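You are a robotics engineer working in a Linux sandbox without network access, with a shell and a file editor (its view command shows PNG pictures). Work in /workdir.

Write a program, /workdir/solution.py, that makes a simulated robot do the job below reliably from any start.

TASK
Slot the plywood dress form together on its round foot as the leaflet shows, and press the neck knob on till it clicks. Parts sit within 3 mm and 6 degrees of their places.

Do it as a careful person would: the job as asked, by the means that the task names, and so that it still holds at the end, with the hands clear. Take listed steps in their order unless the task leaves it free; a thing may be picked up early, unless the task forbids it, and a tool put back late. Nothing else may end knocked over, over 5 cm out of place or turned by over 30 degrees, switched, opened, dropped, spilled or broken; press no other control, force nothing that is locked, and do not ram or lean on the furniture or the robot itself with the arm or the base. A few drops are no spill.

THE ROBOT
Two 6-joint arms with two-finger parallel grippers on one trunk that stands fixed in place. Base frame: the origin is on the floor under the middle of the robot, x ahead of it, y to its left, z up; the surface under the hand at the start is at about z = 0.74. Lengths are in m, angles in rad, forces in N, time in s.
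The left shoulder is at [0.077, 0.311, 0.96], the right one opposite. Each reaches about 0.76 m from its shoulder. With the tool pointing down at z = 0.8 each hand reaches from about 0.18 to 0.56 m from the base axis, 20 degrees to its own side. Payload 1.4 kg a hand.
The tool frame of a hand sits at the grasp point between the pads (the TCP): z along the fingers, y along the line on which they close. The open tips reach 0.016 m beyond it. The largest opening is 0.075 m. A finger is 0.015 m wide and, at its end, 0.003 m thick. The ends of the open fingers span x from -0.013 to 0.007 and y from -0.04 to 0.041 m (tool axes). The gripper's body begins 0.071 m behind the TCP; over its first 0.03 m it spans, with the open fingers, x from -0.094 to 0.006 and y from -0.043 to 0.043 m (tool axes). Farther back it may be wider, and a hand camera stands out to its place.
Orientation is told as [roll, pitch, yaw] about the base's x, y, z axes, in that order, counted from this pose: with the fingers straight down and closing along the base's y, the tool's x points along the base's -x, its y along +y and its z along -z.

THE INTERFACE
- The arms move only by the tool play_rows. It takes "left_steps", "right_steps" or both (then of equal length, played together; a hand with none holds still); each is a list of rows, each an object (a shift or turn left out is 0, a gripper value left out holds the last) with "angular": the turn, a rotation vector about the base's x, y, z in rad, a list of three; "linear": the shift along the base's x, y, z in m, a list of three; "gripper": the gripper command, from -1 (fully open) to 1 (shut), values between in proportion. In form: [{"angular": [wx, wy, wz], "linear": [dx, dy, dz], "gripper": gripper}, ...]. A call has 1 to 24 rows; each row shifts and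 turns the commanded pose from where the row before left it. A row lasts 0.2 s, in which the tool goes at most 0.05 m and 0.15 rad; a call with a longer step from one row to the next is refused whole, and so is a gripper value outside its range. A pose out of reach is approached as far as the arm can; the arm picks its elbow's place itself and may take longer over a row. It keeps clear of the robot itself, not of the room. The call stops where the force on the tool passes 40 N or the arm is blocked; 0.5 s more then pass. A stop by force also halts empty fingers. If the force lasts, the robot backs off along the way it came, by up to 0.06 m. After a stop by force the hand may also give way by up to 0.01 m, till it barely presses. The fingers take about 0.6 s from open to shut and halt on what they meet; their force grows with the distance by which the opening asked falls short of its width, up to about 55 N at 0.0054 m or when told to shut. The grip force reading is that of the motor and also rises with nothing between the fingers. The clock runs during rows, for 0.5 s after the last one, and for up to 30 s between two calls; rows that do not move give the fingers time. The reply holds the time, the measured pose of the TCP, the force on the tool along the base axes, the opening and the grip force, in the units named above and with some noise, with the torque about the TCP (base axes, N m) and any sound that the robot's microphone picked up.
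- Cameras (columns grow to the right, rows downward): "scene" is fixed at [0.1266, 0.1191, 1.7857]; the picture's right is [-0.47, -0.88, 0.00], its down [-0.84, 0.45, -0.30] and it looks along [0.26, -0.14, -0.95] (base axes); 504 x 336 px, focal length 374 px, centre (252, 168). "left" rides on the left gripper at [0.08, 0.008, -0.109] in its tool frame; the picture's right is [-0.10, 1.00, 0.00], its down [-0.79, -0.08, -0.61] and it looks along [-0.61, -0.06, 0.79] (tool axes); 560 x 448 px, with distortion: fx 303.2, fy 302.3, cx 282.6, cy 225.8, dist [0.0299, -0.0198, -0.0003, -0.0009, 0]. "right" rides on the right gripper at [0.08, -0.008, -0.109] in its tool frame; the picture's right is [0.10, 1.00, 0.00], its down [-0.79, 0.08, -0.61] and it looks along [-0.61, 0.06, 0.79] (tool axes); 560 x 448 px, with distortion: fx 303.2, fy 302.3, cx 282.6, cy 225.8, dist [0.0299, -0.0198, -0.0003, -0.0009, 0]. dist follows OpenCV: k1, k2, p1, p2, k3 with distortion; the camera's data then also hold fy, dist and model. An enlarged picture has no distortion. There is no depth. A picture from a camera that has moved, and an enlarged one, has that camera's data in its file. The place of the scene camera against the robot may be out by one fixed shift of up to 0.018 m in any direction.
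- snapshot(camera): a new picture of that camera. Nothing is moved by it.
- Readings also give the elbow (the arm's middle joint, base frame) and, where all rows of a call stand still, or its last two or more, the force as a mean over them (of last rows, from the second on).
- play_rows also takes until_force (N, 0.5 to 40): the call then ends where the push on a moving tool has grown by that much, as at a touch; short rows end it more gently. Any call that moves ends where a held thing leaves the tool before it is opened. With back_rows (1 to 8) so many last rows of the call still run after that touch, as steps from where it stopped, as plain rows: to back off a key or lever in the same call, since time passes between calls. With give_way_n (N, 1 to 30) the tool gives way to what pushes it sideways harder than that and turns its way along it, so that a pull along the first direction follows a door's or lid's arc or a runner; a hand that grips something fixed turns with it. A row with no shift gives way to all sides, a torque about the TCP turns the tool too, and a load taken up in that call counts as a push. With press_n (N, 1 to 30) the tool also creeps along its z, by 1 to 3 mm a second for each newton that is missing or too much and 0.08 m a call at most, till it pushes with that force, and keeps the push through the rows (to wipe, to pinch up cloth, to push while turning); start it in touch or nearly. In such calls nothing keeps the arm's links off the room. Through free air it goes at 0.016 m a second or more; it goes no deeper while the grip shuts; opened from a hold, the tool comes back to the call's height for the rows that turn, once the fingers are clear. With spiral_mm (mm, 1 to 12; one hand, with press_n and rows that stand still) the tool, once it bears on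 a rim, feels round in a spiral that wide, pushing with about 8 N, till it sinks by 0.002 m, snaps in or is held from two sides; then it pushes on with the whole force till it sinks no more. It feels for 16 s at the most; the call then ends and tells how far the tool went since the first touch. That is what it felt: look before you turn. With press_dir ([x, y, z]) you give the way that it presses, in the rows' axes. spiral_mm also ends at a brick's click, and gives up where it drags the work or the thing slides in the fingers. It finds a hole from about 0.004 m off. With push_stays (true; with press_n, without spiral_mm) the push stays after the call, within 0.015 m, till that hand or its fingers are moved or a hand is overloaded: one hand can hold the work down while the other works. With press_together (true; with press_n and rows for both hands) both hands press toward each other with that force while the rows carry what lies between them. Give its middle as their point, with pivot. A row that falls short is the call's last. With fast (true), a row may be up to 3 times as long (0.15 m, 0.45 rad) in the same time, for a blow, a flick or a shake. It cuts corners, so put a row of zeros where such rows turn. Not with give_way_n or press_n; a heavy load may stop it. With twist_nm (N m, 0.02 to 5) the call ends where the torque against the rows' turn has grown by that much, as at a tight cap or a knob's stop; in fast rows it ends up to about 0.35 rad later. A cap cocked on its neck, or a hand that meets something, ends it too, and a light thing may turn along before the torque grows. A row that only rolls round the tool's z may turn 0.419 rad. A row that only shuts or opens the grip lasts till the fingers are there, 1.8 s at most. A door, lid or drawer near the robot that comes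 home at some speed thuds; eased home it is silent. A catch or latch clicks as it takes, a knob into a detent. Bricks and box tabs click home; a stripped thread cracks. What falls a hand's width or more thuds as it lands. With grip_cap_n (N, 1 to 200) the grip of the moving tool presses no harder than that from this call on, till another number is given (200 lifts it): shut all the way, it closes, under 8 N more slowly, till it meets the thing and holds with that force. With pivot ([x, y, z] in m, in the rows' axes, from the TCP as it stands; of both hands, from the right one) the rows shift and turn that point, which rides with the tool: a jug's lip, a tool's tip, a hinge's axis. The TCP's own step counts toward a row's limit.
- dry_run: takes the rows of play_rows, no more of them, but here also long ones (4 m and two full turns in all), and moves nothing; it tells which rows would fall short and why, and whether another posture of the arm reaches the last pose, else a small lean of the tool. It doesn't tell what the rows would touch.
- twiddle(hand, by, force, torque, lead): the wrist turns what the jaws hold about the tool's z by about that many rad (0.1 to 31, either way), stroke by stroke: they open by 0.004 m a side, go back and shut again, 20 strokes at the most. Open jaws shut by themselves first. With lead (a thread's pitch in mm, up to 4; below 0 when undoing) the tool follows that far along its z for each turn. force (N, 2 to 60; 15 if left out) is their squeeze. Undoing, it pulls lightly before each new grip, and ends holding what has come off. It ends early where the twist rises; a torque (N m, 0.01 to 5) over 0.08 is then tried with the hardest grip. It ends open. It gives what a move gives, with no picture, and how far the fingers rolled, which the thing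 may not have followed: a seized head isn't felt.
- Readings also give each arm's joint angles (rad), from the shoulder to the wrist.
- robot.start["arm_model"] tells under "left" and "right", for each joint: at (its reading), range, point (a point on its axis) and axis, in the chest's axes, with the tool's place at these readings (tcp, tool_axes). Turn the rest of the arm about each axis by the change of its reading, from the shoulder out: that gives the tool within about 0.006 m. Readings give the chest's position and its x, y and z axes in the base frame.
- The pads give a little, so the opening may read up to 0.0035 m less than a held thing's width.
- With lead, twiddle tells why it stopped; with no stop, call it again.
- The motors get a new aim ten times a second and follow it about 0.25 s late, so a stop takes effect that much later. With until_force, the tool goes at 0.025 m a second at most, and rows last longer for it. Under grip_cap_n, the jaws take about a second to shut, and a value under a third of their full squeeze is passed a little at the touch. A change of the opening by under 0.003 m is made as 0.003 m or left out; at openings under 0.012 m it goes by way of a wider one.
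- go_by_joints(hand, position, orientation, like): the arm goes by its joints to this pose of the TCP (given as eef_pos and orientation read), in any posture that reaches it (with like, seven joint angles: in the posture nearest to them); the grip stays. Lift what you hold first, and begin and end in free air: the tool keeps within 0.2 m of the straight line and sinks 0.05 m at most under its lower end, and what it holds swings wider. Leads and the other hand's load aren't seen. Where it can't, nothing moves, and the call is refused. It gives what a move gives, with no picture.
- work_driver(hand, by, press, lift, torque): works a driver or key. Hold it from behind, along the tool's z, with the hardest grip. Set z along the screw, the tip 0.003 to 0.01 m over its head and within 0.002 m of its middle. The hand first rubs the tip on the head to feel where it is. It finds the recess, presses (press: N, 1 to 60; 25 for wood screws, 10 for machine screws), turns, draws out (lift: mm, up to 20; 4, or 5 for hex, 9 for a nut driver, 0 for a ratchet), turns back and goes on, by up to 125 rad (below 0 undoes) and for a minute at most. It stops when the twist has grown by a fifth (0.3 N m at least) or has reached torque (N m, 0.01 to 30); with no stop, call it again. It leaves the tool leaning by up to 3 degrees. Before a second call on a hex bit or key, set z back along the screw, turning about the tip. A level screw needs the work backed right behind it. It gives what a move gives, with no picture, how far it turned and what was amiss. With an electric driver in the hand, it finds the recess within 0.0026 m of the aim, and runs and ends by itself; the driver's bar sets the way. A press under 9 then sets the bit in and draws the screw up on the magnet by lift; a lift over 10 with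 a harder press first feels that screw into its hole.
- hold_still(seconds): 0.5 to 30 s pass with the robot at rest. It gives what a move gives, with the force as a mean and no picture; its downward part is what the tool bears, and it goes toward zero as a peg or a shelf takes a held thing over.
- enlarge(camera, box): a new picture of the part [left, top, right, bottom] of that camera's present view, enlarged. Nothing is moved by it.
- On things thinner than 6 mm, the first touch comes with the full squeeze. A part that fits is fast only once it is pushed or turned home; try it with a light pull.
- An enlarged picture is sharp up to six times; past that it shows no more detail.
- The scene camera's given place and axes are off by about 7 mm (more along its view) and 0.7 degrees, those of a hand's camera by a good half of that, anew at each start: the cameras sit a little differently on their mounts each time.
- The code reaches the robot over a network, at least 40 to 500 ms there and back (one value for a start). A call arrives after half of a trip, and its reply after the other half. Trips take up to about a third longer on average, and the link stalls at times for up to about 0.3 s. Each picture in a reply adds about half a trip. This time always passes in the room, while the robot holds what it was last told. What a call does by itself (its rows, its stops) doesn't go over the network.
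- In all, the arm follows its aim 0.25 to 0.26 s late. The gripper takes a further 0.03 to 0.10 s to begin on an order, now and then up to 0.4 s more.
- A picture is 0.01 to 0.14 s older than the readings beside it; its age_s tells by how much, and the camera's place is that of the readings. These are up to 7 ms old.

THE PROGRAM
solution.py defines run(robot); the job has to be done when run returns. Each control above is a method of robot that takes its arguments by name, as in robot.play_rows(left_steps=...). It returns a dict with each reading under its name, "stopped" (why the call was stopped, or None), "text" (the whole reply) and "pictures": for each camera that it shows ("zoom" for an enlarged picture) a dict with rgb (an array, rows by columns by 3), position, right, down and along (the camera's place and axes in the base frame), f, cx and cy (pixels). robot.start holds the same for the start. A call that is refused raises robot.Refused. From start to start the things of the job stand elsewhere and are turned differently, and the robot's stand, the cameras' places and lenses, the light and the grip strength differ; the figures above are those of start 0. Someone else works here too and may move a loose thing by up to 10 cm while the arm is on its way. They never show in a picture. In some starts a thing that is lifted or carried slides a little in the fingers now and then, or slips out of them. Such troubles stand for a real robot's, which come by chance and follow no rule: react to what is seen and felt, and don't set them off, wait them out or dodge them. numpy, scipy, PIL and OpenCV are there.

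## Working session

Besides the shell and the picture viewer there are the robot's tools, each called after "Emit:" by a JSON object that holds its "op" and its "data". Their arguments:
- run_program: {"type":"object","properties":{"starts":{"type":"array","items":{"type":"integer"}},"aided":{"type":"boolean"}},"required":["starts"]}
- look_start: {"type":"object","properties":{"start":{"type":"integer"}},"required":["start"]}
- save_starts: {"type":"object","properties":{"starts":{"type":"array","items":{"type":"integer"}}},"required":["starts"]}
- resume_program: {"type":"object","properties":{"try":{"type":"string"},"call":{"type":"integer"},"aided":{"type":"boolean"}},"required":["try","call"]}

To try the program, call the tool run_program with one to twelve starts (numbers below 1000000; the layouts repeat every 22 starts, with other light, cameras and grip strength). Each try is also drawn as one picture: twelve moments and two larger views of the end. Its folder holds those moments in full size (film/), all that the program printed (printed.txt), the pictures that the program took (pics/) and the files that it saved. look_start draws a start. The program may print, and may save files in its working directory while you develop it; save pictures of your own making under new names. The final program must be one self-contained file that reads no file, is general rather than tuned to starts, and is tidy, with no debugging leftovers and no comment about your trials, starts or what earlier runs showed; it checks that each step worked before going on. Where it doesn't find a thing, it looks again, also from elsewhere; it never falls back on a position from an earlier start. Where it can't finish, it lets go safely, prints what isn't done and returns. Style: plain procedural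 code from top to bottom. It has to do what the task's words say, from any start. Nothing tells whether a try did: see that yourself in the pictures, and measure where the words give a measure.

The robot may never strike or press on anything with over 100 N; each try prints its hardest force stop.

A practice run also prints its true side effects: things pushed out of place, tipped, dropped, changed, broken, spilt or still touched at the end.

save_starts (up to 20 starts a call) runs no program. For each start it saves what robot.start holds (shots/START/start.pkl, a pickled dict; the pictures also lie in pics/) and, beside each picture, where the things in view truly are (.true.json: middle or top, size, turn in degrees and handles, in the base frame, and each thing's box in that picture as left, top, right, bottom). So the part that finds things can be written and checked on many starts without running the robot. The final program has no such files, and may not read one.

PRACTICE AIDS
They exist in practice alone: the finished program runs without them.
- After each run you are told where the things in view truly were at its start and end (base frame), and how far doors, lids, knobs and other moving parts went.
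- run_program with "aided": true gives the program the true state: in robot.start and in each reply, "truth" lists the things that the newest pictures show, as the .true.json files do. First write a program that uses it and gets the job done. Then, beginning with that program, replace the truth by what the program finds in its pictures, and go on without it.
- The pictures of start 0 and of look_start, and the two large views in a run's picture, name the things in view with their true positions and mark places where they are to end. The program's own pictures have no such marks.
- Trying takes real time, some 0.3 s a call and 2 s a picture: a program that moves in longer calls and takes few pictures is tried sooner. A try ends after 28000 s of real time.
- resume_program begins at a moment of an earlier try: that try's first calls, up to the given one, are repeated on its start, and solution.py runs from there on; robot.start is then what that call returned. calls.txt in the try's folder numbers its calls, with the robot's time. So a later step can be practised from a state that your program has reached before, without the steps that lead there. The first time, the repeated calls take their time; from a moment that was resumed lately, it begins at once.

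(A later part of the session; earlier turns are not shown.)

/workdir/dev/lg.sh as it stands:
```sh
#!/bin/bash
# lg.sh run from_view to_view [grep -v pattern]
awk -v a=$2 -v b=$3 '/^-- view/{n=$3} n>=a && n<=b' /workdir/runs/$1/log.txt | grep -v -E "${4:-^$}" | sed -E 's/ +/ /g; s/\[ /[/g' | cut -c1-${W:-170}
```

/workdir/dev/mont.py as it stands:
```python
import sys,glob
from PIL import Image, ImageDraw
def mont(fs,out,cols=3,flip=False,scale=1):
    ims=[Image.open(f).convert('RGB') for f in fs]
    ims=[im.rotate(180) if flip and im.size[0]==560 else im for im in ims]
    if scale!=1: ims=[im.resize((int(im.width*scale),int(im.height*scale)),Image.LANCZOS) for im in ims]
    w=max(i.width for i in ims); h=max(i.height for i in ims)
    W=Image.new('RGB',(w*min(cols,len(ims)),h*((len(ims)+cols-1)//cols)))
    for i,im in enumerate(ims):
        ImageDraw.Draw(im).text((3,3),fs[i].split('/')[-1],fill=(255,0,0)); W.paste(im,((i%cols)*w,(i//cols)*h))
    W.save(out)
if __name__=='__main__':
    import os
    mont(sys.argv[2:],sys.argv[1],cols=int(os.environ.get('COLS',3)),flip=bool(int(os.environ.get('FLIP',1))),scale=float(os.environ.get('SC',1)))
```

View /tmp/m1.png

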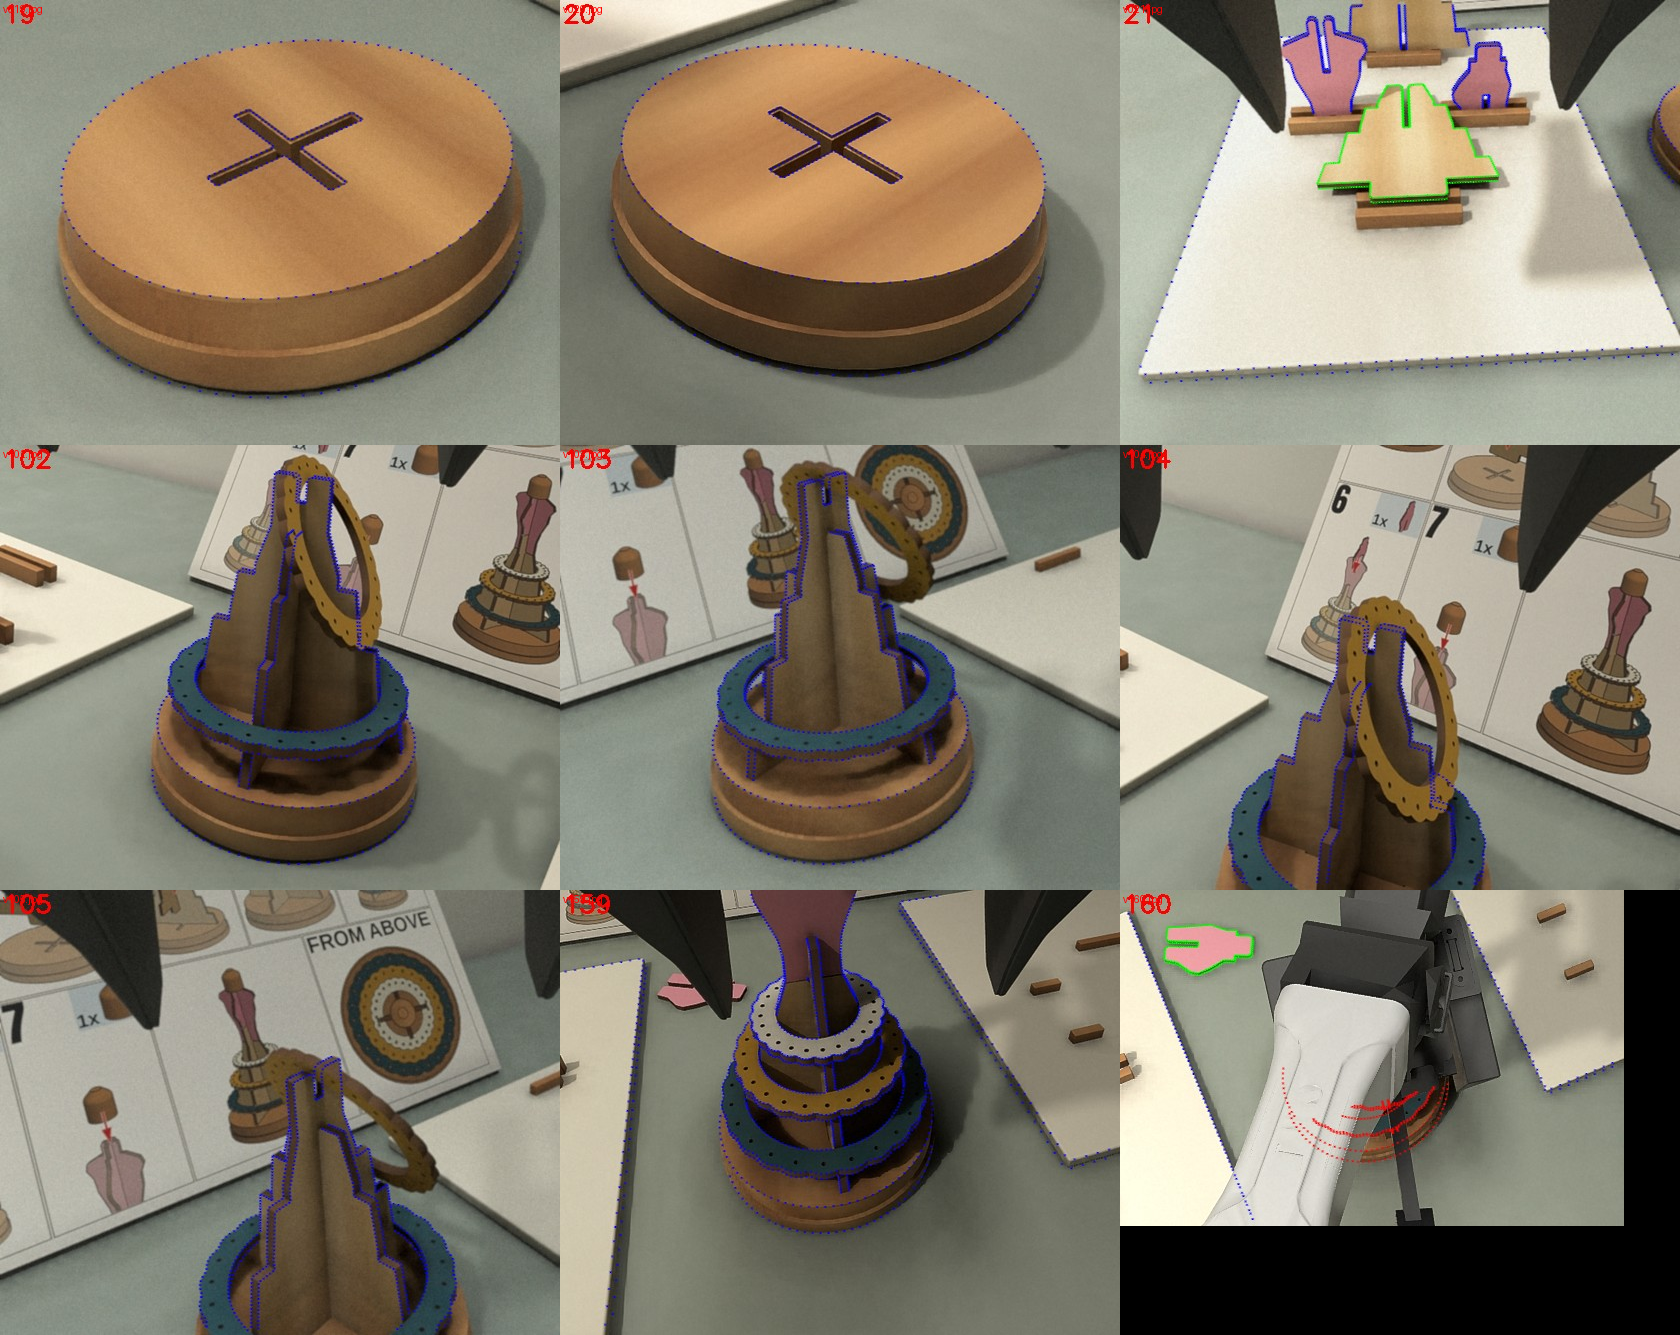

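```bash
cd /workdir/runs; for f in 0[23]*/log.txt; do grep -n -B3 "left the tool" $f | grep -v SAY | cut -c1-170 | sed "s|^|${f%/*} |" | grep -E "play" ; done | head -60; cd ../dev; cat off.py; cat src/e_vision.py | sed -n 1,400p
```

```text
028_start9 1:   play left 1 rows [0. 0. 0.] 1.0 at [372.1 -49.  761. ] F [-4.1, 1.0, 2.3] open 0.0392 lag 0 stopped in row 1 (left hand): the held thing left the tool; the commanded
031_start1012 404-   play right 6 rows [ 0.38 -0.04 40.15]  at [ 469.2 -222.3  808.2] F [0.2, 0.9, -2.0] open 0.0113 lag 2   
031_start1012 407:   play right 39 rows [-33.07 236.17  97.98]  at [ 475.6 -221.3  914.4] F [0.1, -0.4, -2.7] open 0.0 lag 0 stopped in row 7 (right hand): the held thing left the tool
031_start1017 436-   play right 6 rows [ 0.   -0.12 40.07]  at [ 600.  -214.5  804.9] F [1.0, -0.9, -1.3] open 0.0115 lag 6   
031_start1017 439:   play right 17 rows [-73.99 232.75 102.24]  at [ 605.7 -212.2  920.2] F [0.6, -0.3, -2.0] open 0.0 lag 0 stopped in row 6 (right hand): the held thing left the tool
031_start1019 312:   play right 24 rows [-311.8    88.8    -9.95]  at [ 592.7 -108.8  855.1] F [-0.1, 0.3, -0.2] open 0.0 lag 0 stopped in row 5 (right hand): the held thing left the t
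031_start1019 499-   play right 3 rows [ -0.08  -0.41 -20.08]  at [ 475.6 -254.6  763.6] F [-1.6, -0.1, 1.7] open 0.0343 lag 3   
031_start1019 500-   play right 6 rows [ 0.44 -0.89  0.9 ]  at [ 475.6 -255.9  764.6] F [-0.2, 0.0, 1.4] open 0.0343 lag 3   
031_start1019 501-   play right 1 rows [0. 0. 0.] 1.0 at [ 475.6 -256.1  764.7] F [-1.3, 0.8, 1.0] open 0.0117 lag 3   
031_start1019 502:   play right 6 rows [ 0.39  0.26 40.26]  at [ 475.7 -254.4  792.2] F [-2.0, -0.5, -1.2] open 0.0 lag 0 stopped in row 5 (right hand): the held thing left the tool; t
031_start1022 467-   play right 3 rows [ -0.65  -0.25 -19.73]  at [ 467.2 -230.7  755.7] F [0.5, -0.5, 1.3] open 0.034 lag 1   
031_start1022 468-   play right 1 rows [0. 0. 0.] 1.0 at [ 468.  -230.7  756.2] F [0.3, -0.7, 1.5] open 0.0116 lag 2   
031_start1022 469:   play right 6 rows [ 0.38 -0.13 40.02]  at [ 466.  -231.1  783.8] F [0.5, -0.1, 0.2] open 0.0 lag 0 stopped in row 5 (right hand): the held thing left the tool; the
033_start1026 379-   play left 6 rows [ 1.51 -0.05 -1.85]  at [393.6 -84.9 766.8] F [-0.2, 0.8, 1.1] open 0.034 lag 4   
033_start1026 380-   play left 5 rows [-1.03  1.55 -2.25]  at [393.4 -83.6 764.9] F [-2.5, 2.5, 0.2] open 0.034 lag 4   
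033_start1026 381-   play left 1 rows [0. 0. 0.] 1.0 at [394.5 -83.  765.1] F [-1.1, 1.0, 1.4] open 0.0103 lag 5   
033_start1026 382:   play left 6 rows [ 0.47  0.62 40.26]  at [393.  -79.6 797.2] F [0.3, -0.1, 0.4] open 0.0 lag 0 stopped in row 6 (left hand): the held thing left the tool; the comm
033_start1026 584-   play right 6 rows [-0.8  -0.16 -1.66]  at [ 463.9 -302.8  769.6] F [0.0, -0.5, 0.6] open 0.0338 lag 2   
033_start1026 585-   play right 6 rows [ 0.72 -0.19  0.02]  at [ 464.8 -303.3  768.6] F [-1.0, -0.2, 0.8] open 0.0338 lag 1   
033_start1026 586-   play right 1 rows [0. 0. 0.] 1.0 at [ 465.  -303.5  768.6] F [-0.9, 0.0, 0.8] open 0.0117 lag 1   
033_start1026 587:   play right 6 rows [ 0.22 -0.08 39.74]  at [ 463.6 -302.8  796.6] F [0.9, 0.5, 0.2] open 0.0 lag 0 stopped in row 5 (right hand): the held thing left the tool; the 
034_start70004 614-   play left 6 rows [ 0.25  0.2  40.01]  at [539.3 335.5 871.6] F [-1.3, 1.4, -0.6] open 0.0149 lag 5   
034_start70004 617:   play left 29 rows [ -71.25 -303.55  114.46]  at [ 511.4  114.4 1013.4] F [0.9, 0.0, 0.6] open 0.0 lag 0 stopped in row 21 (left hand): the held thing left the tool
034_start70008 428-   play right 3 rows [  0.95   1.06 -19.96]  at [ 457.  -175.3  773. ] F [-1.5, -0.9, 1.8] open 0.0334 lag 1   
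034_start70008 429-   play right 1 rows [0. 0. 0.] 1.0 at [ 457.5 -175.8  773.2] F [-0.3, 0.2, 0.6] open 0.0118 lag 2   
034_start70008 430:   play right 6 rows [ 0.5  -0.15 40.19]  at [ 456.8 -176.6  809.7] F [0.8, 0.0, -0.6] open 0.0 lag 0 stopped in row 6 (right hand): the held thing left the tool; the
034_start70011 94:   play left 20 rows [-14.56 273.42  -2.32]  at [352.7  67.4 842.3] F [-1.2, 2.4, 0.6] open 0.0 lag 0 stopped in row 16 (left hand): the held thing left the tool; the 
034_start70011 444-   play right 6 rows [ 0.39  0.05 40.3 ]  at [ 477.7 -256.1  801.5] F [-0.3, 0.0, -2.5] open 0.0117 lag 3   
034_start70011 447:   play right 27 rows [  2.56 291.17 100.19]  at [ 485.5 -255.   894.9] F [-0.5, -1.0, -2.5] open 0.0 lag 0 stopped in row 6 (right hand): the held thing left the too
035_start80020 493-   play right 6 rows [1.29 0.75 0.88]  at [ 471.4 -178.9  763.4] F [-1.3, 0.4, 1.3] open 0.0343 lag 3   
035_start80020 494-   play right 6 rows [-0.63 -0.89 -1.19]  at [ 470.4 -180.6  761.6] F [0.1, 0.6, 0.8] open 0.0343 lag 3   
035_start80020 495-   play right 1 rows [0. 0. 0.] 1.0 at [ 470.2 -179.9  761.2] F [-0.5, 0.0, 1.2] open 0.0113 lag 3   
035_start80020 496:   play right 6 rows [ 0.3  -0.08 40.06]  at [ 469.9 -180.8  798.8] F [0.4, 0.9, -0.9] open 0.0 lag 0 stopped in row 6 (right hand): the held thing left the tool; the
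035_start80024 926:   play right 29 rows [-111.    361.19   -9.89]  at [ 477.  -229.7  865.2] F [-0.1, -0.5, -2.1] open 0.0 lag 0 stopped in row 5 (right hand): the held thing left the 
# offline helpers
import pickle,sys,time,types,os,glob
sys.path.insert(0,'/workdir/dev'); import core as S
from core import *
np.set_printoptions(precision=2, suppress=True, linewidth=200)
def load(run,n):
    w,pic,src=pickle.load(open(f'/workdir/runs/{run}/w{n:03d}.pkl','rb'))
    v=make_view(pic,src+' camera'*(src in HANDS),w['lens'][src]['white'] if 'lens' in w else w['white'].get(src,0))
    return w,v
def draw(v,items,scale=2,flip=True,crop=None):
    im=cv2.resize(v['rgb'],None,fx=scale,fy=scale,interpolation=cv2.INTER_CUBIC)
    for pts,col in items:
        for u,vv in (project(v,pts)+0.5)*scale-0.5: cv2.circle(im,(int(u*16),int(vv*16)),12,col,-1,cv2.LINE_AA,4)
    if crop is not None:
        c=(project(v,crop)*scale); a=np.maximum(c.min(0).astype(int)-30,0); b=c.max(0).astype(int)+30
        im=im[a[1]:b[1],a[0]:b[0]]
    return im[::-1,::-1] if flip else im
def save(path,*ims):
    h=max(i.shape[0] for i in ims)
    cv2.imwrite(path,np.hstack([np.pad(i,((0,h-i.shape[0]),(0,0),(0,0))) for i in ims])[:,:,::-1])
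def edge_score(v,name,T,racked,others,sel=None):
    """mean closeness of model edges to picture edges after a pose fit"""
    E=visible(v,name,T,racked,others)[0]
    if len(E)<20: return 0,T
    cov=about(np.eye(4),middle_of(name),(2,2,2,3,3,3))
    seen,_,sup=fit_edges(v,E,T,np.zeros(6),cov)
    P=apply(seen,E[:,:3]); fin=max(0.8,0.22*MM*v['f']/P[:,2].mean())
    off,sure=edge_offsets(v,project(v,P),edge_normals(seen,E)[0],fin)
    return np.mean(sure*np.exp(-0.5*(off/fin/0.7)**2)),seen
def refit(name,make,p,steps,cases,rounds=3):
    p=dict(p)
    def sc(q,upd=False):
        SHAPES[name]=make(**q); r=[edge_score(c[0],name,*c[1:]) for c in cases]
        if upd:
            for c,x in zip(cases,r): c[1]=x[1]
        return np.mean([x[0] for x in r])
    best=sc(p,True); print('start',best)
    for it in range(rounds):
        for k,s in steps.items():
            s=s/2**it
            for d in (s,-s):
                moved=False
                while True:
                    q={**p,k:p[k]+d}; x=sc(q)
                    if x<=best: break
                    p,best,moved=q,x,True
                if moved: break
        best=sc(p,True); print(round(best,3),{k:round(x,2) for k,x in p.items()})
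    return p
# ---------------------------------------------------------------- vision

RAIL = 0.013
TONES = np.array([(1 / 3, 1.5, 0), (1 / 3, -1.5, 1.2), (1 / 3, 0, -1.2)], np.float32)


def sample(image, pixels):
    pixels = pixels.astype(np.float32)
    return cv2.remap(image, pixels[..., 0], pixels[..., 1], cv2.INTER_LINEAR)


def white_of(picture):
    """The hue that white has in a camera, from the brightest unclipped pixels of a wide picture."""
    rgb = picture['rgb'].reshape(-1, 3)
    levels = np.log(rgb[rgb.max(1) < 252] + 4.0)
    hues = -np.diff(levels[levels.sum(1) > np.percentile(levels.sum(1), 88)], axis=1)
    return np.clip(np.median(hues, axis=0), (-0.08, 0), (0.1, 0.17))


def make_view(picture, camera, white):
    """A picture without distortion, with its hues, its gradients and the distances from its edges."""
    rgb, f = picture['rgb'], picture['f']
    if 'dist' in picture:
        lens = np.array([[f, 0, picture['cx']], [0, picture['fy'], picture['cy']], [0, 0, 1]])
        maps = cv2.initUndistortRectifyMap(lens, picture['dist'], None, lens * [1, f / lens[1, 1], 1],
                                           rgb.shape[1::-1], cv2.CV_32F)
        rgb = cv2.remap(rgb, *maps, cv2.INTER_CUBIC, borderMode=cv2.BORDER_REPLICATE)
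    levels = np.log(cv2.GaussianBlur(rgb.astype(np.float32), (0, 0), 1.2) + 4)
    hues = -np.diff(levels, axis=2) - white * np.clip((255 - rgb.max(2, keepdims=True)) / 10, 0, 1)
    smooth = cv2.GaussianBlur(rgb.astype(np.float32), (0, 0), 0.9)
    brightest = cv2.GaussianBlur(cv2.dilate(smooth, np.ones((9, 9))), (0, 0), 2) + 15
    gx, gy = (cv2.Sobel(smooth, cv2.CV_32F, *order, scale=1 / 7) / brightest @ TONES for order in ((1, 0), (0, 1)))
    xx, xy, yy = (gx * gx).sum(2), (gx * gy).sum(2), (gy * gy).sum(2)
    angle, strength = 0.5 * np.arctan2(2 * xy, xx - yy), np.sqrt(xx + yy)
    grid, across = np.dstack(np.indices(angle.shape)[::-1]), np.dstack([np.cos(angle), np.sin(angle)])
    ahead, behind = sample(strength, grid + across), sample(strength, grid - across)
    ridge = (strength > 0.02) & (strength >= ahead) & (strength > behind)
    lines = [ridge & (np.abs(wrapped(np.degrees(angle) - 15 * k, 180)) < 17) for k in range(12)]
    distances = [cv2.distanceTransform((~line).astype(np.uint8), cv2.DIST_L2, 3) for line in lines]
    return dict(camera=camera, rgb=rgb, f=f, centre=np.array([picture['cx'], picture['cy']]) - 0.5, gx=gx, gy=gy,
                size=np.array(rgb.shape[1::-1]), hues=hues, light=levels.mean(2), distances=np.minimum(distances, 99))


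def likeness(view, colour):
    """For each pixel, from 0 to 1, how well it has that colour."""
    if colour not in view:
        off = (((view['hues'] - HUES[colour][:2]) / HUES[colour][2:]) ** 2).sum(2)
        darkest = np.percentile(view['light'], 95) - 0.9 if colour == 'white' else 3.0
        view[colour] = (np.clip(4 * (view['light'] - darkest), 0, 1) / (1 + off ** 3)).astype(np.float32)
    return view[colour]


def project(view, points):
    return points[..., :2] / np.maximum(points[..., 2:], 0.01) * view['f'] + view['centre']


def in_picture(view, points, border=4):
    pixels = project(view, points)
    return (points[..., 2] > 0.03) & (pixels > border).all(-1) & (pixels < view['size'] - 1 - border).all(-1)


def look_up(image, pixels, *layer):
    pixels = np.clip(np.round(pixels).astype(int), 0, (image.shape[-1] - 1, image.shape[-2] - 1))
    return image[(*layer, pixels[..., 1], pixels[..., 0])]


def edge_normals(T, edges, shifts=0):
    """The unit normals of edge samples in the picture, and the nearest of the twelve directions."""
    points, tangents = apply(T, edges[:, :3]) + shifts, edges[:, 3:6] @ T[:3, :3].T
    along = tangents[:, :2] * points[..., 2:] - points[..., :2] * tangents[:, 2:]
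    normals = unit(along[..., ::-1] * [-1, 1])
    return normals, np.round(heading_of(normals.T).T / 15).astype(int) % 12


def nearness(view, points, directions, blur):
    """For rows of edge points, from 0 to 1, how near they lie to edges of the picture that run their way."""
    near = 1 / (1 + (look_up(view['distances'], project(view, points), directions) / blur) ** 2)
    return np.where(in_picture(view, points, 0), near, 0.15).mean(-1)


def behind_slab(solid, points, eye, margin):
    points = points @ solid['axes']
    rays = eye @ solid['axes'] - points + 1e-9
    a, b = (solid['low'] - margin - points) / rays, (solid['high'] + margin - points) / rays
    enter, leave = np.maximum(np.minimum(a, b).max(1), 0), np.minimum(np.maximum(a, b).min(1), 1)
    hidden = enter < leave
    t = enter[hidden, None] + (leave - enter)[hidden, None] * np.linspace(0, 1, 14)
    passed = points[hidden, None] + t[..., None] * rays[hidden, None]
    hidden[hidden] = (outline_distance(solid, passed) < margin - 0.2 * MM).any(1)
    return hidden


def behind_hull(planes, points, eye, margin):
    slopes = (eye - points) @ planes[:, :3].T + 1e-9
    t = (margin - points @ planes[:, :3].T - planes[:, 3]) / slopes
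    return np.where(slopes < 0, t, 0).max(1) < np.where(slopes > 0, t, 1).min(1)


def screens(world, camera, name):
    """All that may hide a thing from a camera: a test, its shape, and the camera's pose in its frame."""
    eye = where(world, camera)
    found = [(behind_slab, solid, inverse(where(world, other)) @ eye) for other in things(world)
             if other != name and other not in BOARDS for solid in SHAPES[other]['solids']]
    return found + [(behind_hull, hull, inverse(where(world, hand)) @ eye) for hand in HANDS
                    for hull in gripper_hulls(world['reply'][hand + '_opening'])]


def in_sight(view, points, others):
    """Which of these points in the camera's frame lie in the picture and behind none of the screens."""
    shown = in_picture(view, points)
    for test, shape, eye in others:
        shown[shown] = ~test(shape, apply(eye, points[shown]), eye[:3, 3], 0.7 * MM)
    return shown


def facing(name, T, racked):
    """The edge and skin samples of a thing that look toward the camera."""
    edges, skin, eye = SHAPES[name]['edges'], SHAPES[name]['skin'], inverse(T)[:3, 3]
    rays = unit(eye - edges[:, :3])
    one, other = (rays * edges[:, 6:9]).sum(1) > 0, (rays * edges[:, 9:12]).sum(1) > 0
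    edges = edges[((one != other) | one & (edges[:, 12] > 0)) & (np.abs((rays * edges[:, 3:6]).sum(1)) < 0.97)]
    skin = skin[(unit(eye - skin[:, :3]) * skin[:, 3:]).sum(1) > 0.25]
    lowest = RAIL if racked else -1
    return edges[edges[:, 2] > lowest], skin[skin[:, 2] > lowest]


def visible(view, name, T, racked, others):
    """The edge and skin samples that a view shows of a thing at this pose, and their share of the edges."""
    edges, skin = facing(name, T, racked)
    points = np.r_[edges[:, :3] + 0.4 * MM * (edges[:, 6:9] + edges[:, 9:12]), skin[:, :3] + 0.4 * MM * skin[:, 3:]]
    shown = np.ones(len(points), bool)
    for solid in SHAPES[name]['solids']:
        shown &= ~behind_slab(solid, points, inverse(T)[:3, 3], 0)
    whole = shown[:len(edges)].sum()
    shown[shown] = in_sight(view, apply(T, points[shown]), others)
    return edges[shown[:len(edges)]], skin[shown[len(edges):]], shown[:len(edges)].sum() / max(whole, 1)


def thinned(rows, count):
    return rows[np.linspace(0, len(rows) - 1, min(len(rows), count)).astype(int)]


def best_twist(view, edges, T, covariance):
    """Draw poses from the covariance and breed the one whose edges lie best on those of the picture."""
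    edges = thinned(edges, 150)
    directions, root = edge_normals(T, edges)[1], np.linalg.cholesky(covariance + 1e-12 * np.eye(6))

    def placed(draws):
        twists = draws @ root.T
        axes = T[:3, :3] @ Rotation.from_rotvec(twists[:, :3]).as_matrix()
        return (edges[:, :3] @ axes.transpose(0, 2, 1) + apply(T, twists[:, 3:])[:, None]).astype(np.float32)

    def scores(draws, blur):
        return nearness(view, placed(draws), directions, blur) - 0.004 * (draws ** 2).sum(1)

    motion = 20 * (project(view, placed(0.05 * np.eye(6))) - project(view, placed(np.zeros((1, 6))))).reshape(6, -1)
    power, modes = np.linalg.eigh(motion @ motion.T / len(edges))
    pixels = np.sqrt(np.maximum(power, 1e-9))
    blur = max(1.5, pixels.max() / 7)
    draws = RANDOM.normal(size=(2000, 6)) @ (modes * np.minimum(1.2, pixels / blur / 2)).T
    draws[0] = 0
    draws = draws[np.r_[0, np.argsort(-scores(draws, blur))[:19]]]
    while True:
        for _ in range(2):
            steps = RANDOM.normal(size=(len(draws), 30, 6)) @ (modes * np.minimum(0.5, 0.5 * blur / pixels)).T
            steps[:, 0] = 0
            brood = draws[:, None] + steps
            marks = scores(brood.reshape(-1, 6), blur).reshape(len(draws), -1)
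            draws, marks = brood[np.arange(len(draws)), marks.argmax(1)], marks.max(1)
        if blur <= 1.5:
            return root @ draws[marks.argmax()]
        draws, blur = draws[np.argsort(-marks)[:max(6, len(draws) * 2 // 3)]], max(1.5, 0.6 * blur)


def edge_offsets(view, pixels, normals, blur):
    """How far along its normal the picture's edge lies from each sample, and how sure that is."""
    steps = np.arange(-int(2.5 * blur) - 2, int(2.5 * blur) + 3)
    places = pixels[:, None] + normals[:, None] * steps[:, None]
    gx, gy = sample(view['gx'], places), sample(view['gy'], places)
    nx, ny = normals[:, 0, None, None], normals[:, 1, None, None]
    across, along = np.linalg.norm(gx * nx + gy * ny, axis=2), np.linalg.norm(gy * nx - gx * ny, axis=2)
    before, peak, after = across[:, :-2], across[:, 1:-1], across[:, 2:]
    clean = np.maximum(peak - 1.5 * along[:, 1:-1] - 0.006, 0) * (peak > before) * (peak >= after)
    offsets = steps[1:-1] + np.clip(0.5 * (before - after) / np.minimum(before - 2 * peak + after, -1e-9), -1, 1)
    weights = clean / (clean + 0.025) * np.exp(-0.5 * (offsets / blur) ** 2)
    total = weights.sum(1)
    return (weights * offsets).sum(1) / (total + 1e-9), total / (total + 0.15)


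def fit_edges(view, edges, T, twist, covariance):
    """Settle the edges on the picture's: the pose, its covariance and the share of edges borne out."""
    prior = np.linalg.inv(covariance + 1e-12 * np.eye(6))
    finest = max(0.8, 0.22 * MM * view['f'] / apply(T, edges[:, :3].mean(0))[2])
    for blur in finest * np.array([2.5, 2, 1.5, 1.2, 1, 1, 1]):
        seen = T @ from_twist(twist)
        points, normals = apply(seen, edges[:, :3]), edge_normals(seen, edges)[0]
        slopes = np.c_[normals, -(normals * points[:, :2]).sum(1) / points[:, 2]] * view['f'] / points[:, 2:]
        slopes = slopes @ seen[:3, :3]
        H = np.c_[np.cross(edges[:, :3], slopes), slopes]
        offsets, sure = edge_offsets(view, project(view, points), normals, blur)
        weighed = H.T * sure / (1.5 * finest) ** 2
        twist = twist + np.linalg.solve(weighed @ H + prior, weighed @ offsets - prior @ twist)
    centre = edges[:, :3].mean(0)
    depth = np.r_[0, 0, 0, inverse(seen)[:3, 3] - centre] * 0.2 * MM / np.linalg.norm(edges[:, :3].std(0))
    bias = np.outer(depth, depth) + about(np.eye(4), centre, (0.2, 0.2, 0.2, 0.1, 0.1, 0.1))
    return T @ from_twist(twist), np.linalg.inv(weighed @ H + prior / 25) + bias, np.mean(sure > 0.5)


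def measure(view, name, T, covariance, racked, others):
    """Match a thing in a view near this pose: how much of it shows, and how well its edges and colour are borne out."""
    edges = visible(view, name, T, racked, others)[0]
    if len(edges) < 25:
        return dict(support=0, colour=0, share=0)
    twist = best_twist(view, edges, T, covariance)
    edges, skin, share = visible(view, name, T @ from_twist(twist), racked, others)
    if len(edges) < 25:
        return dict(support=0, colour=0, share=0)
    seen, noise, support = fit_edges(view, edges, T, twist, covariance)
    hues = look_up(likeness(view, SHAPES[name]['colour']), project(view, apply(seen, skin[:, :3])))
    colour = (hues.sum() + 3) / (len(hues) + 3)
    noise = noise + variances((0.4, 0.4, 0.3, 1.5, 1.5, 1.5)) * (name in BOARDS)
    return dict(pose=seen, noise=noise, share=share, skin=len(skin), colour=colour,
                support=support / (0.87 if name in HOOPS else 1))


def take_in(world, camera, name, match):
    """Take in a match unless it is too surprising; only a plain one may show that the thing has stirred."""
    Q, (T, D) = unrest(world, name), relative(world, camera, name)
    for hand in set(HANDS) & {world['parent'][camera]} - {world['parent'][name]}:
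        Q[SLOTS[hand], SLOTS[hand]] += variances(WOBBLE) / 2
    surprise = to_twist(inverse(T) @ match['pose'])
    held = world['parent'][name] in HANDS
    plain = match['share'] > 0.4 and match['support'] > 0.7 and (held or match['colour'] > 0.2)
    for stir in (0.07, 0.3, 1, 3, 10)[:5 if plain else 2]:
        P = world['P'] + stir ** 2 * Q
        if surprise @ np.linalg.solve(D @ P @ D.T + match['noise'], surprise) < 16:
            world['P'] = P
            absorb(world, camera, name, match['pose'], match['noise'])
            return True
    return False


def elsewhere(view, name, one, other):
    """Whether two matches show a thing at different places in the picture."""
    a, b = (project(view, apply(match['pose'], SHAPES[name]['edges'][:, :3])) for match in (one, other))
    return np.linalg.norm(a - b, axis=1).mean() > 4


def observe(world, view, name, doubts=(0.7, 3)):
    """Measure a known thing in a view, searching ever wider, and take it in; true if it was seen."""
    camera, Q, matches = view['camera'], unrest(world, name), []
    (T, D), others = relative(world, camera, name), screens(world, camera, name)
    for doubt in doubts:
        match = measure(view, name, T, D @ (world['P'] + doubt ** 2 * Q) @ D.T, name in world['racked'], others)
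        if match['support'] > 0.62 and all(elsewhere(view, name, match, nearer) for nearer in matches):
            matches.append(match)
        if match['support'] > 0.84 or not match['share']:
            break
    return any(take_in(world, camera, name, match) for match in sorted(matches, key=lambda match: -match['support']))


def calibrate_camera(world, hand, picture):
    """Find where the camera sits on its hand from the outline of the open fingers."""
    view, edges = make_view(picture, hand + ' camera', 0), finger_edges(WIDEST)
    T, D = relative(world, view['camera'], hand)
    covariance = D @ world['P'] @ D.T
    seen, noise, support = fit_edges(view, edges, T, best_twist(view, edges, T, 2 * covariance), covariance)
    if support > 0.6:
        absorb(world, view['camera'], hand, seen, noise)
    return support > 0.6


def star(spot, radius):
    return spot + radius * np.r_[np.eye(3), -np.eye(3)]


def take_view(world, source, points):
    """A picture from the scene camera or a hand's, enlarged so that these points fill it."""
    lens, camera = world['lens'][source], source + ' camera' * (source in HANDS)
    size = lens['size']
    pixels = np.clip(project(lens, apply(inverse(where(world, camera)), points)), 0, size)
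    span = size * np.clip((np.ptp(pixels, axis=0) / size).max(), 1 / 4.5, 1)
    corner = np.clip((pixels.min(0) + pixels.max(0) - span) / 2, 0, size - span)
    if span[0] > 0.9 * size[0]:
        picture = world['robot'].snapshot(camera=source)['pictures'][source]
    else:
        box = np.r_[corner, corner + span].tolist()
        picture = world['robot'].enlarge(camera=source, box=box)['pictures']['zoom']
    return make_view(picture, camera, lens['white'])


def look(world, hand, names, also=(), above=0):
    """Take one picture of what these things show above a height; returns those seen in it."""
    points = np.concatenate([apply(where(world, name), thinned(SHAPES[name]['edges'], 40)[:, :3]) for name in names])
    points[:, 2] = np.maximum(points[:, 2], above)
    D = relative(world, hand + ' camera', names[0])[1]
    border = 0.009 + 2.5 * np.sqrt(np.trace((D @ world['P'] @ D.T)[3:, 3:]) / 3)
    view = take_view(world, hand, np.concatenate([star(point, border) for point in points]))
    seen = {name for name in names if observe(world, view, name, (0.7, 3, 9))}
    return seen | {name for name in also if name in things(world) and name not in names and observe(world, view, name)}
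```

```bash
cd /workdir/runs; ../dev/lg.sh 035_start80024 30 78 'saw |MISS|-- view|DRY' | grep -E "PLAN|setback|1\.0 at|FOUND|SETDOWN" | cut -c1-200; echo; ../dev/lg.sh 035_start80018 42 66 'saw |MISS|-- view|DRY' | grep -E "PLAN|setback|1\.0 at|FOUND|SETDOWN" | cut -c1-200; echo;  ../dev/lg.sh 035_start80021 39 60 'saw |MISS|-- view|DRY' | grep -E "PLAN|setback|1\.0 at|FOUND|SETDOWN" | cut -c1-200; FLIP=0 COLS=4 SC=0.75 python3 ../dev/mont.py /tmp/m1.png 035_start80024/v0{33,36,39,42,48,54,57,61,68,71,72,77}.jpg 035_start80018/v0{45,48,55,61}.jpg
```

```text
setback: the short skirt slipped out of the fingers
 play left 1 rows [0. 0. 0.] -1.0 at [467.8 301.4 896.7] F [-0.1, 0.3, -1.0] open 0.075 lag 0 
 play right 1 rows [0. 0. 0.] -1.0 at [283.8 -416.9 989.6] F [1.2, 0.4, 0.1] open 0.075 lag 0 
 FOUND short skirt [(0.42, 1.0, 0.67), (0.45, 1.0, 0.56), (0.64, 1.0, 0.54), (0.37, 1.0, 0.83), (0.26, 0.36, 0.66), (0.62, 0.72, 0.41), (0.13, 1.0, 0.79), (0.75, 1.0, 0.7
PLAN short skirt left width 32 grip pitch 90 heading -10 tool tilt 10 part tilt 100
 play left 1 rows [0. 0. 0.] 1.0 at [376.1 316.8 758. ] F [-1.1, 0.2, 0.5] open 0.037 lag 2 
setback: the fingers did not close on the short skirt as they should
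 play left 1 rows [0. 0. 0.] -1.0 at [376.4 317. 796. ] F [1.3, -0.6, -0.1] open 0.075 lag 2 
PLAN short skirt left width 32 grip pitch 90 heading -9 tool tilt 10 part tilt 100
 play left 1 rows [0. 0. 0.] 1.0 at [375.8 315.9 757.8] F [1.5, -0.1, 1.6] open 0.037 lag 1 
setback: the fingers did not close on the short skirt as they should
 play left 1 rows [0. 0. 0.] -1.0 at [373.9 316.3 794.7] F [0.3, -0.4, -1.1] open 0.075 lag 4 
PLAN short skirt left width 58 grip pitch 95 heading -9 tool tilt 5 part tilt 100
 play left 1 rows [0. 0. 0.] -1.0 at [290.7 415.6 989.4] F [-1.0, -1.2, -1.4] open 0.075 lag 2 
 play left 1 rows [0. 0. 0.] 1.0 at [400.8 311.2 763.4] F [-1.7, 0.5, 5.4] open 0.059 lag 8 
SETDOWN short skirt [0.35 0.1 0.74] 2
 FOUND short skirt [(0.96, 0.64, 0.95), (0.95, 0.64, 0.97), (0.21, 0.6, 0.93), (0.13, 0.61, 0.8), (0.11, 0.66, 0.86), (0.95, 0.64, 0.97), (0.96, 0.65, 0.96), (0.16, 0.6, 
PLAN short skirt left width 58 grip pitch 75 heading -140 tool tilt 15 part tilt 90
 play left 1 rows [0. 0. 0.] -1.0 at [290.9 413.4 994.2] F [-0.2, 0.1, -0.8] open 0.075 lag 1 
 play left 1 rows [0. 0. 0.] 1.0 at [329.6 83.6 759.7] F [-0.4, 0.4, 3.8] open 0.0 lag 7 
 play left 1 rows [0. 0. 0.] -1.0 at [329.2 83.2 759.3] F [0.0, 0.8, 0.5] open 0.0743 lag 6 
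setback: the fingers did not close on the short skirt as they should
 play left 1 rows [0. 0. 0.] -1.0 at [328.1 83.1 759.1] F [0.0, 0.6, -0.3] open 0.0743 lag 0 
 FOUND short skirt [(0.97, 0.71, 1.0), (0.97, 0.71, 1.0), (0.17, 0.6, 1.0)] 0.3s [379.83 124.87 742.8 ] 90
PLAN short skirt left width 58 grip pitch 75 heading -130 tool tilt 15 part tilt 90
 play left 1 rows [0. 0. 0.] -1.0 at [289.3 415.6 991.2] F [-1.1, 0.2, 0.4] open 0.0743 lag 2 
 play left 1 rows [0. 0. 0.] 1.0 at [361.2 100.1 757.7] F [0.0, -1.0, 3.3] open 0.0372 lag 9 
 play left 1 rows [0. 0. 0.] -1.0 at [371.4 91. 759.8] F [0.4, -1.2, 2.4] open 0.0748 lag 20 
setback: the fingers did not close on the short skirt as they should
 play left 1 rows [0. 0. 0.] -1.0 at [371.2 90.6 760.1] F [0.4, -0.3, -0.3] open 0.075 lag 0 
PLAN short skirt left width 58 grip pitch 75 heading -129 tool tilt 15 part tilt 90
 play left 1 rows [0. 0. 0.] -1.0 at [291.5 418.6 989.1] F [-0.1, 0.1, -0.4] open 0.075 lag 0 
 play left 1 rows [0. 0. 0.] 1.0 at [376.7 111.1 761.1] F [-2.0, 0.8, 4.2] open 0.0 lag 13 
 play left 1 rows [0. 0. 0.] -1.0 at [387.7 103.5 763.2] F [0.8, -2.4, 5.0] open 0.0748 lag 23 
setback: the fingers did not close on the short skirt as they should
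 play left 1 rows [0. 0. 0.] -1.0 at [388.3 103.4 763.8] F [0.0, -0.3, 0.3] open 0.075 lag 1 
PLAN short skirt left width 58 grip pitch 75 heading -127 tool tilt 15 part tilt 90
 play left 1 rows [0. 0. 0.] -1.0 at [288.9 419.7 990.3] F [-1.1, -1.0, -0.7] open 0.075 lag 2 
setback: the short skirt is not where it was
PLAN short skirt left width 58 grip pitch 75 heading -128 tool tilt 15 part tilt 90
 play left 1 rows [0. 0. 0.] -1.0 at [286.4 419.1 990.3] F [-0.6, 0.1, -0.5] open 0.075 lag 4 
 play left 1 rows [0. 0. 0.] 1.0 at [382.4 118.9 757.6] F [-0.1, -1.1, 3.9] open 0.0567 lag 8 

 play left 1 rows [0. 0. 0.] 1.0 at [591.8 315.6 872. ] F [0.0, 0.8, 0.5] open 0.0249 lag 3 
setback: the tall skirt slipped out of the fingers
 play left 1 rows [0. 0. 0.] -1.0 at [589.6 316.5 891.4] F [-0.4, -0.6, 0.3] open 0.075 lag 0 
 FOUND tall skirt [(0.92, 0.96, 1.0), (0.93, 0.96, 1.0), (0.31, 0.75, 1.0), (0.24, 0.84, 1.0), (0.36, 0.69, 0.94), (0.21, 0.61, 0.99), (0.25, 0.68, 0.94), (0.13, 0.89, 1.
PLAN tall skirt left width 44 grip pitch 120 heading 6 tool tilt 21 part tilt 99
 play left 1 rows [0. 0. 0.] 1.0 at [604.8 316.8 776.8] F [0.6, 0.0, 3.9] open 0.0594 lag 9 
setback: the fingers did not close on the tall skirt as they should
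 play left 1 rows [0. 0. 0.] -1.0 at [603.2 316.2 811.8] F [-0.2, -0.6, -0.1] open 0.0745 lag 6 
PLAN tall skirt left width 44 grip pitch 120 heading 6 tool tilt 21 part tilt 99
 play left 1 rows [0. 0. 0.] 1.0 at [606.7 316.3 767. ] F [-2.5, 0.7, 0.7] open 0.0594 lag 0 
setback: the fingers did not close on the tall skirt as they should
 play left 1 rows [0. 0. 0.] -1.0 at [606.1 315.7 800.5] F [1.2, 0.1, -0.6] open 0.0745 lag 7 
PLAN tall skirt left width 26 grip pitch 140 heading 5 tool tilt 45 part tilt 95
 play left 1 rows [0. 0. 0.] 1.0 at [720.8 332.4 760. ] F [0.0, 1.1, 0.6] open 0.0249 lag 4 
SETDOWN tall skirt [0.35 0.06 0.74] 0
 play left 1 rows [0. 0. 0.] -1.0 at [331. 12.1 813. ] F [1.1, -0.3, -1.1] open 0.0748 lag 4 
 FOUND tall skirt [(0.94, 0.97, 1.0), (0.94, 0.97, 1.0), (0.95, 0.97, 1.0), (0.11, 0.86, 1.0), (0.22, 0.63, 1.0)] 0.7s [347.79 58.77 742.73] 90
PLAN tall skirt left width 26 grip pitch 60 heading -120 tool tilt 30 part tilt 90

setback: the tall skirt slipped out of the fingers
 play left 1 rows [0. 0. 0.] -1.0 at [564.1 221.9 1006.9] F [-1.7, 1.2, -1.3] open 0.0745 lag 2 
 FOUND tall skirt [(0.53, 1.0, 1.0), (0.92, 0.96, 1.0), (0.92, 0.97, 1.0), (0.28, 1.0, 1.0), (0.62, 0.96, 1.0), (0.46, 1.0, 1.0), (0.22, 1.0, 1.0), (0.66, 1.0, 1.0), (0.4
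PLAN tall skirt left width 4 grip pitch 150 heading -63 tool tilt 39 part tilt 111
 play left 1 rows [0. 0. 0.] 1.0 at [611.6 126.8 816. ] F [0.9, -1.3, -1.1] open 0.0032 lag 2 
SETDOWN tall skirt [0.39 0.1 0.8 ] 65
 FOUND tall skirt [(0.95, 0.95, 1.0), (0.96, 0.95, 1.0), (0.89, 0.95, 1.0), (0.16, 0.46, 1.0), (0.17, 0.42, 1.0)] 1.5s [375.55 131.16 741.58] 90
PLAN tall skirt left width 44 grip pitch 90 heading 0 tool tilt 0 part tilt 90
 play left 1 rows [0. 0. 0.] 1.0 at [321.7 136. 759.5] F [-1.4, 0.7, 1.6] open 0.0 lag 9 
setback: the fingers did not close on the tall skirt as they should
 play left 1 rows [0. 0. 0.] -1.0 at [320.9 134.7 799.8] F [-2.1, 0.6, 0.2] open 0.0 lag 2 
 play left 1 rows [0. 0. 0.] -1.0 at [289. 421.2 989.5] F [-2.3, -2.7, -2.9] open 0.0 lag 3 
 play left 1 rows [0. 0. 0.] -1.0 at [272. 151.1 871.9] F [3.2, -2.8, 0.5] open 0.0 lag 1 
 play left 1 rows [0. 0. 0.] -1.0 at [294.2 153.8 898.9] F [-2.0, 1.5, -1.2] open 0.0 lag 3 
 play left 1 rows [0. 0. 0.] -1.0 at [278.5 113. 915.6] F [2.4, -2.1, 0.8] open 0.0 lag 2 
```

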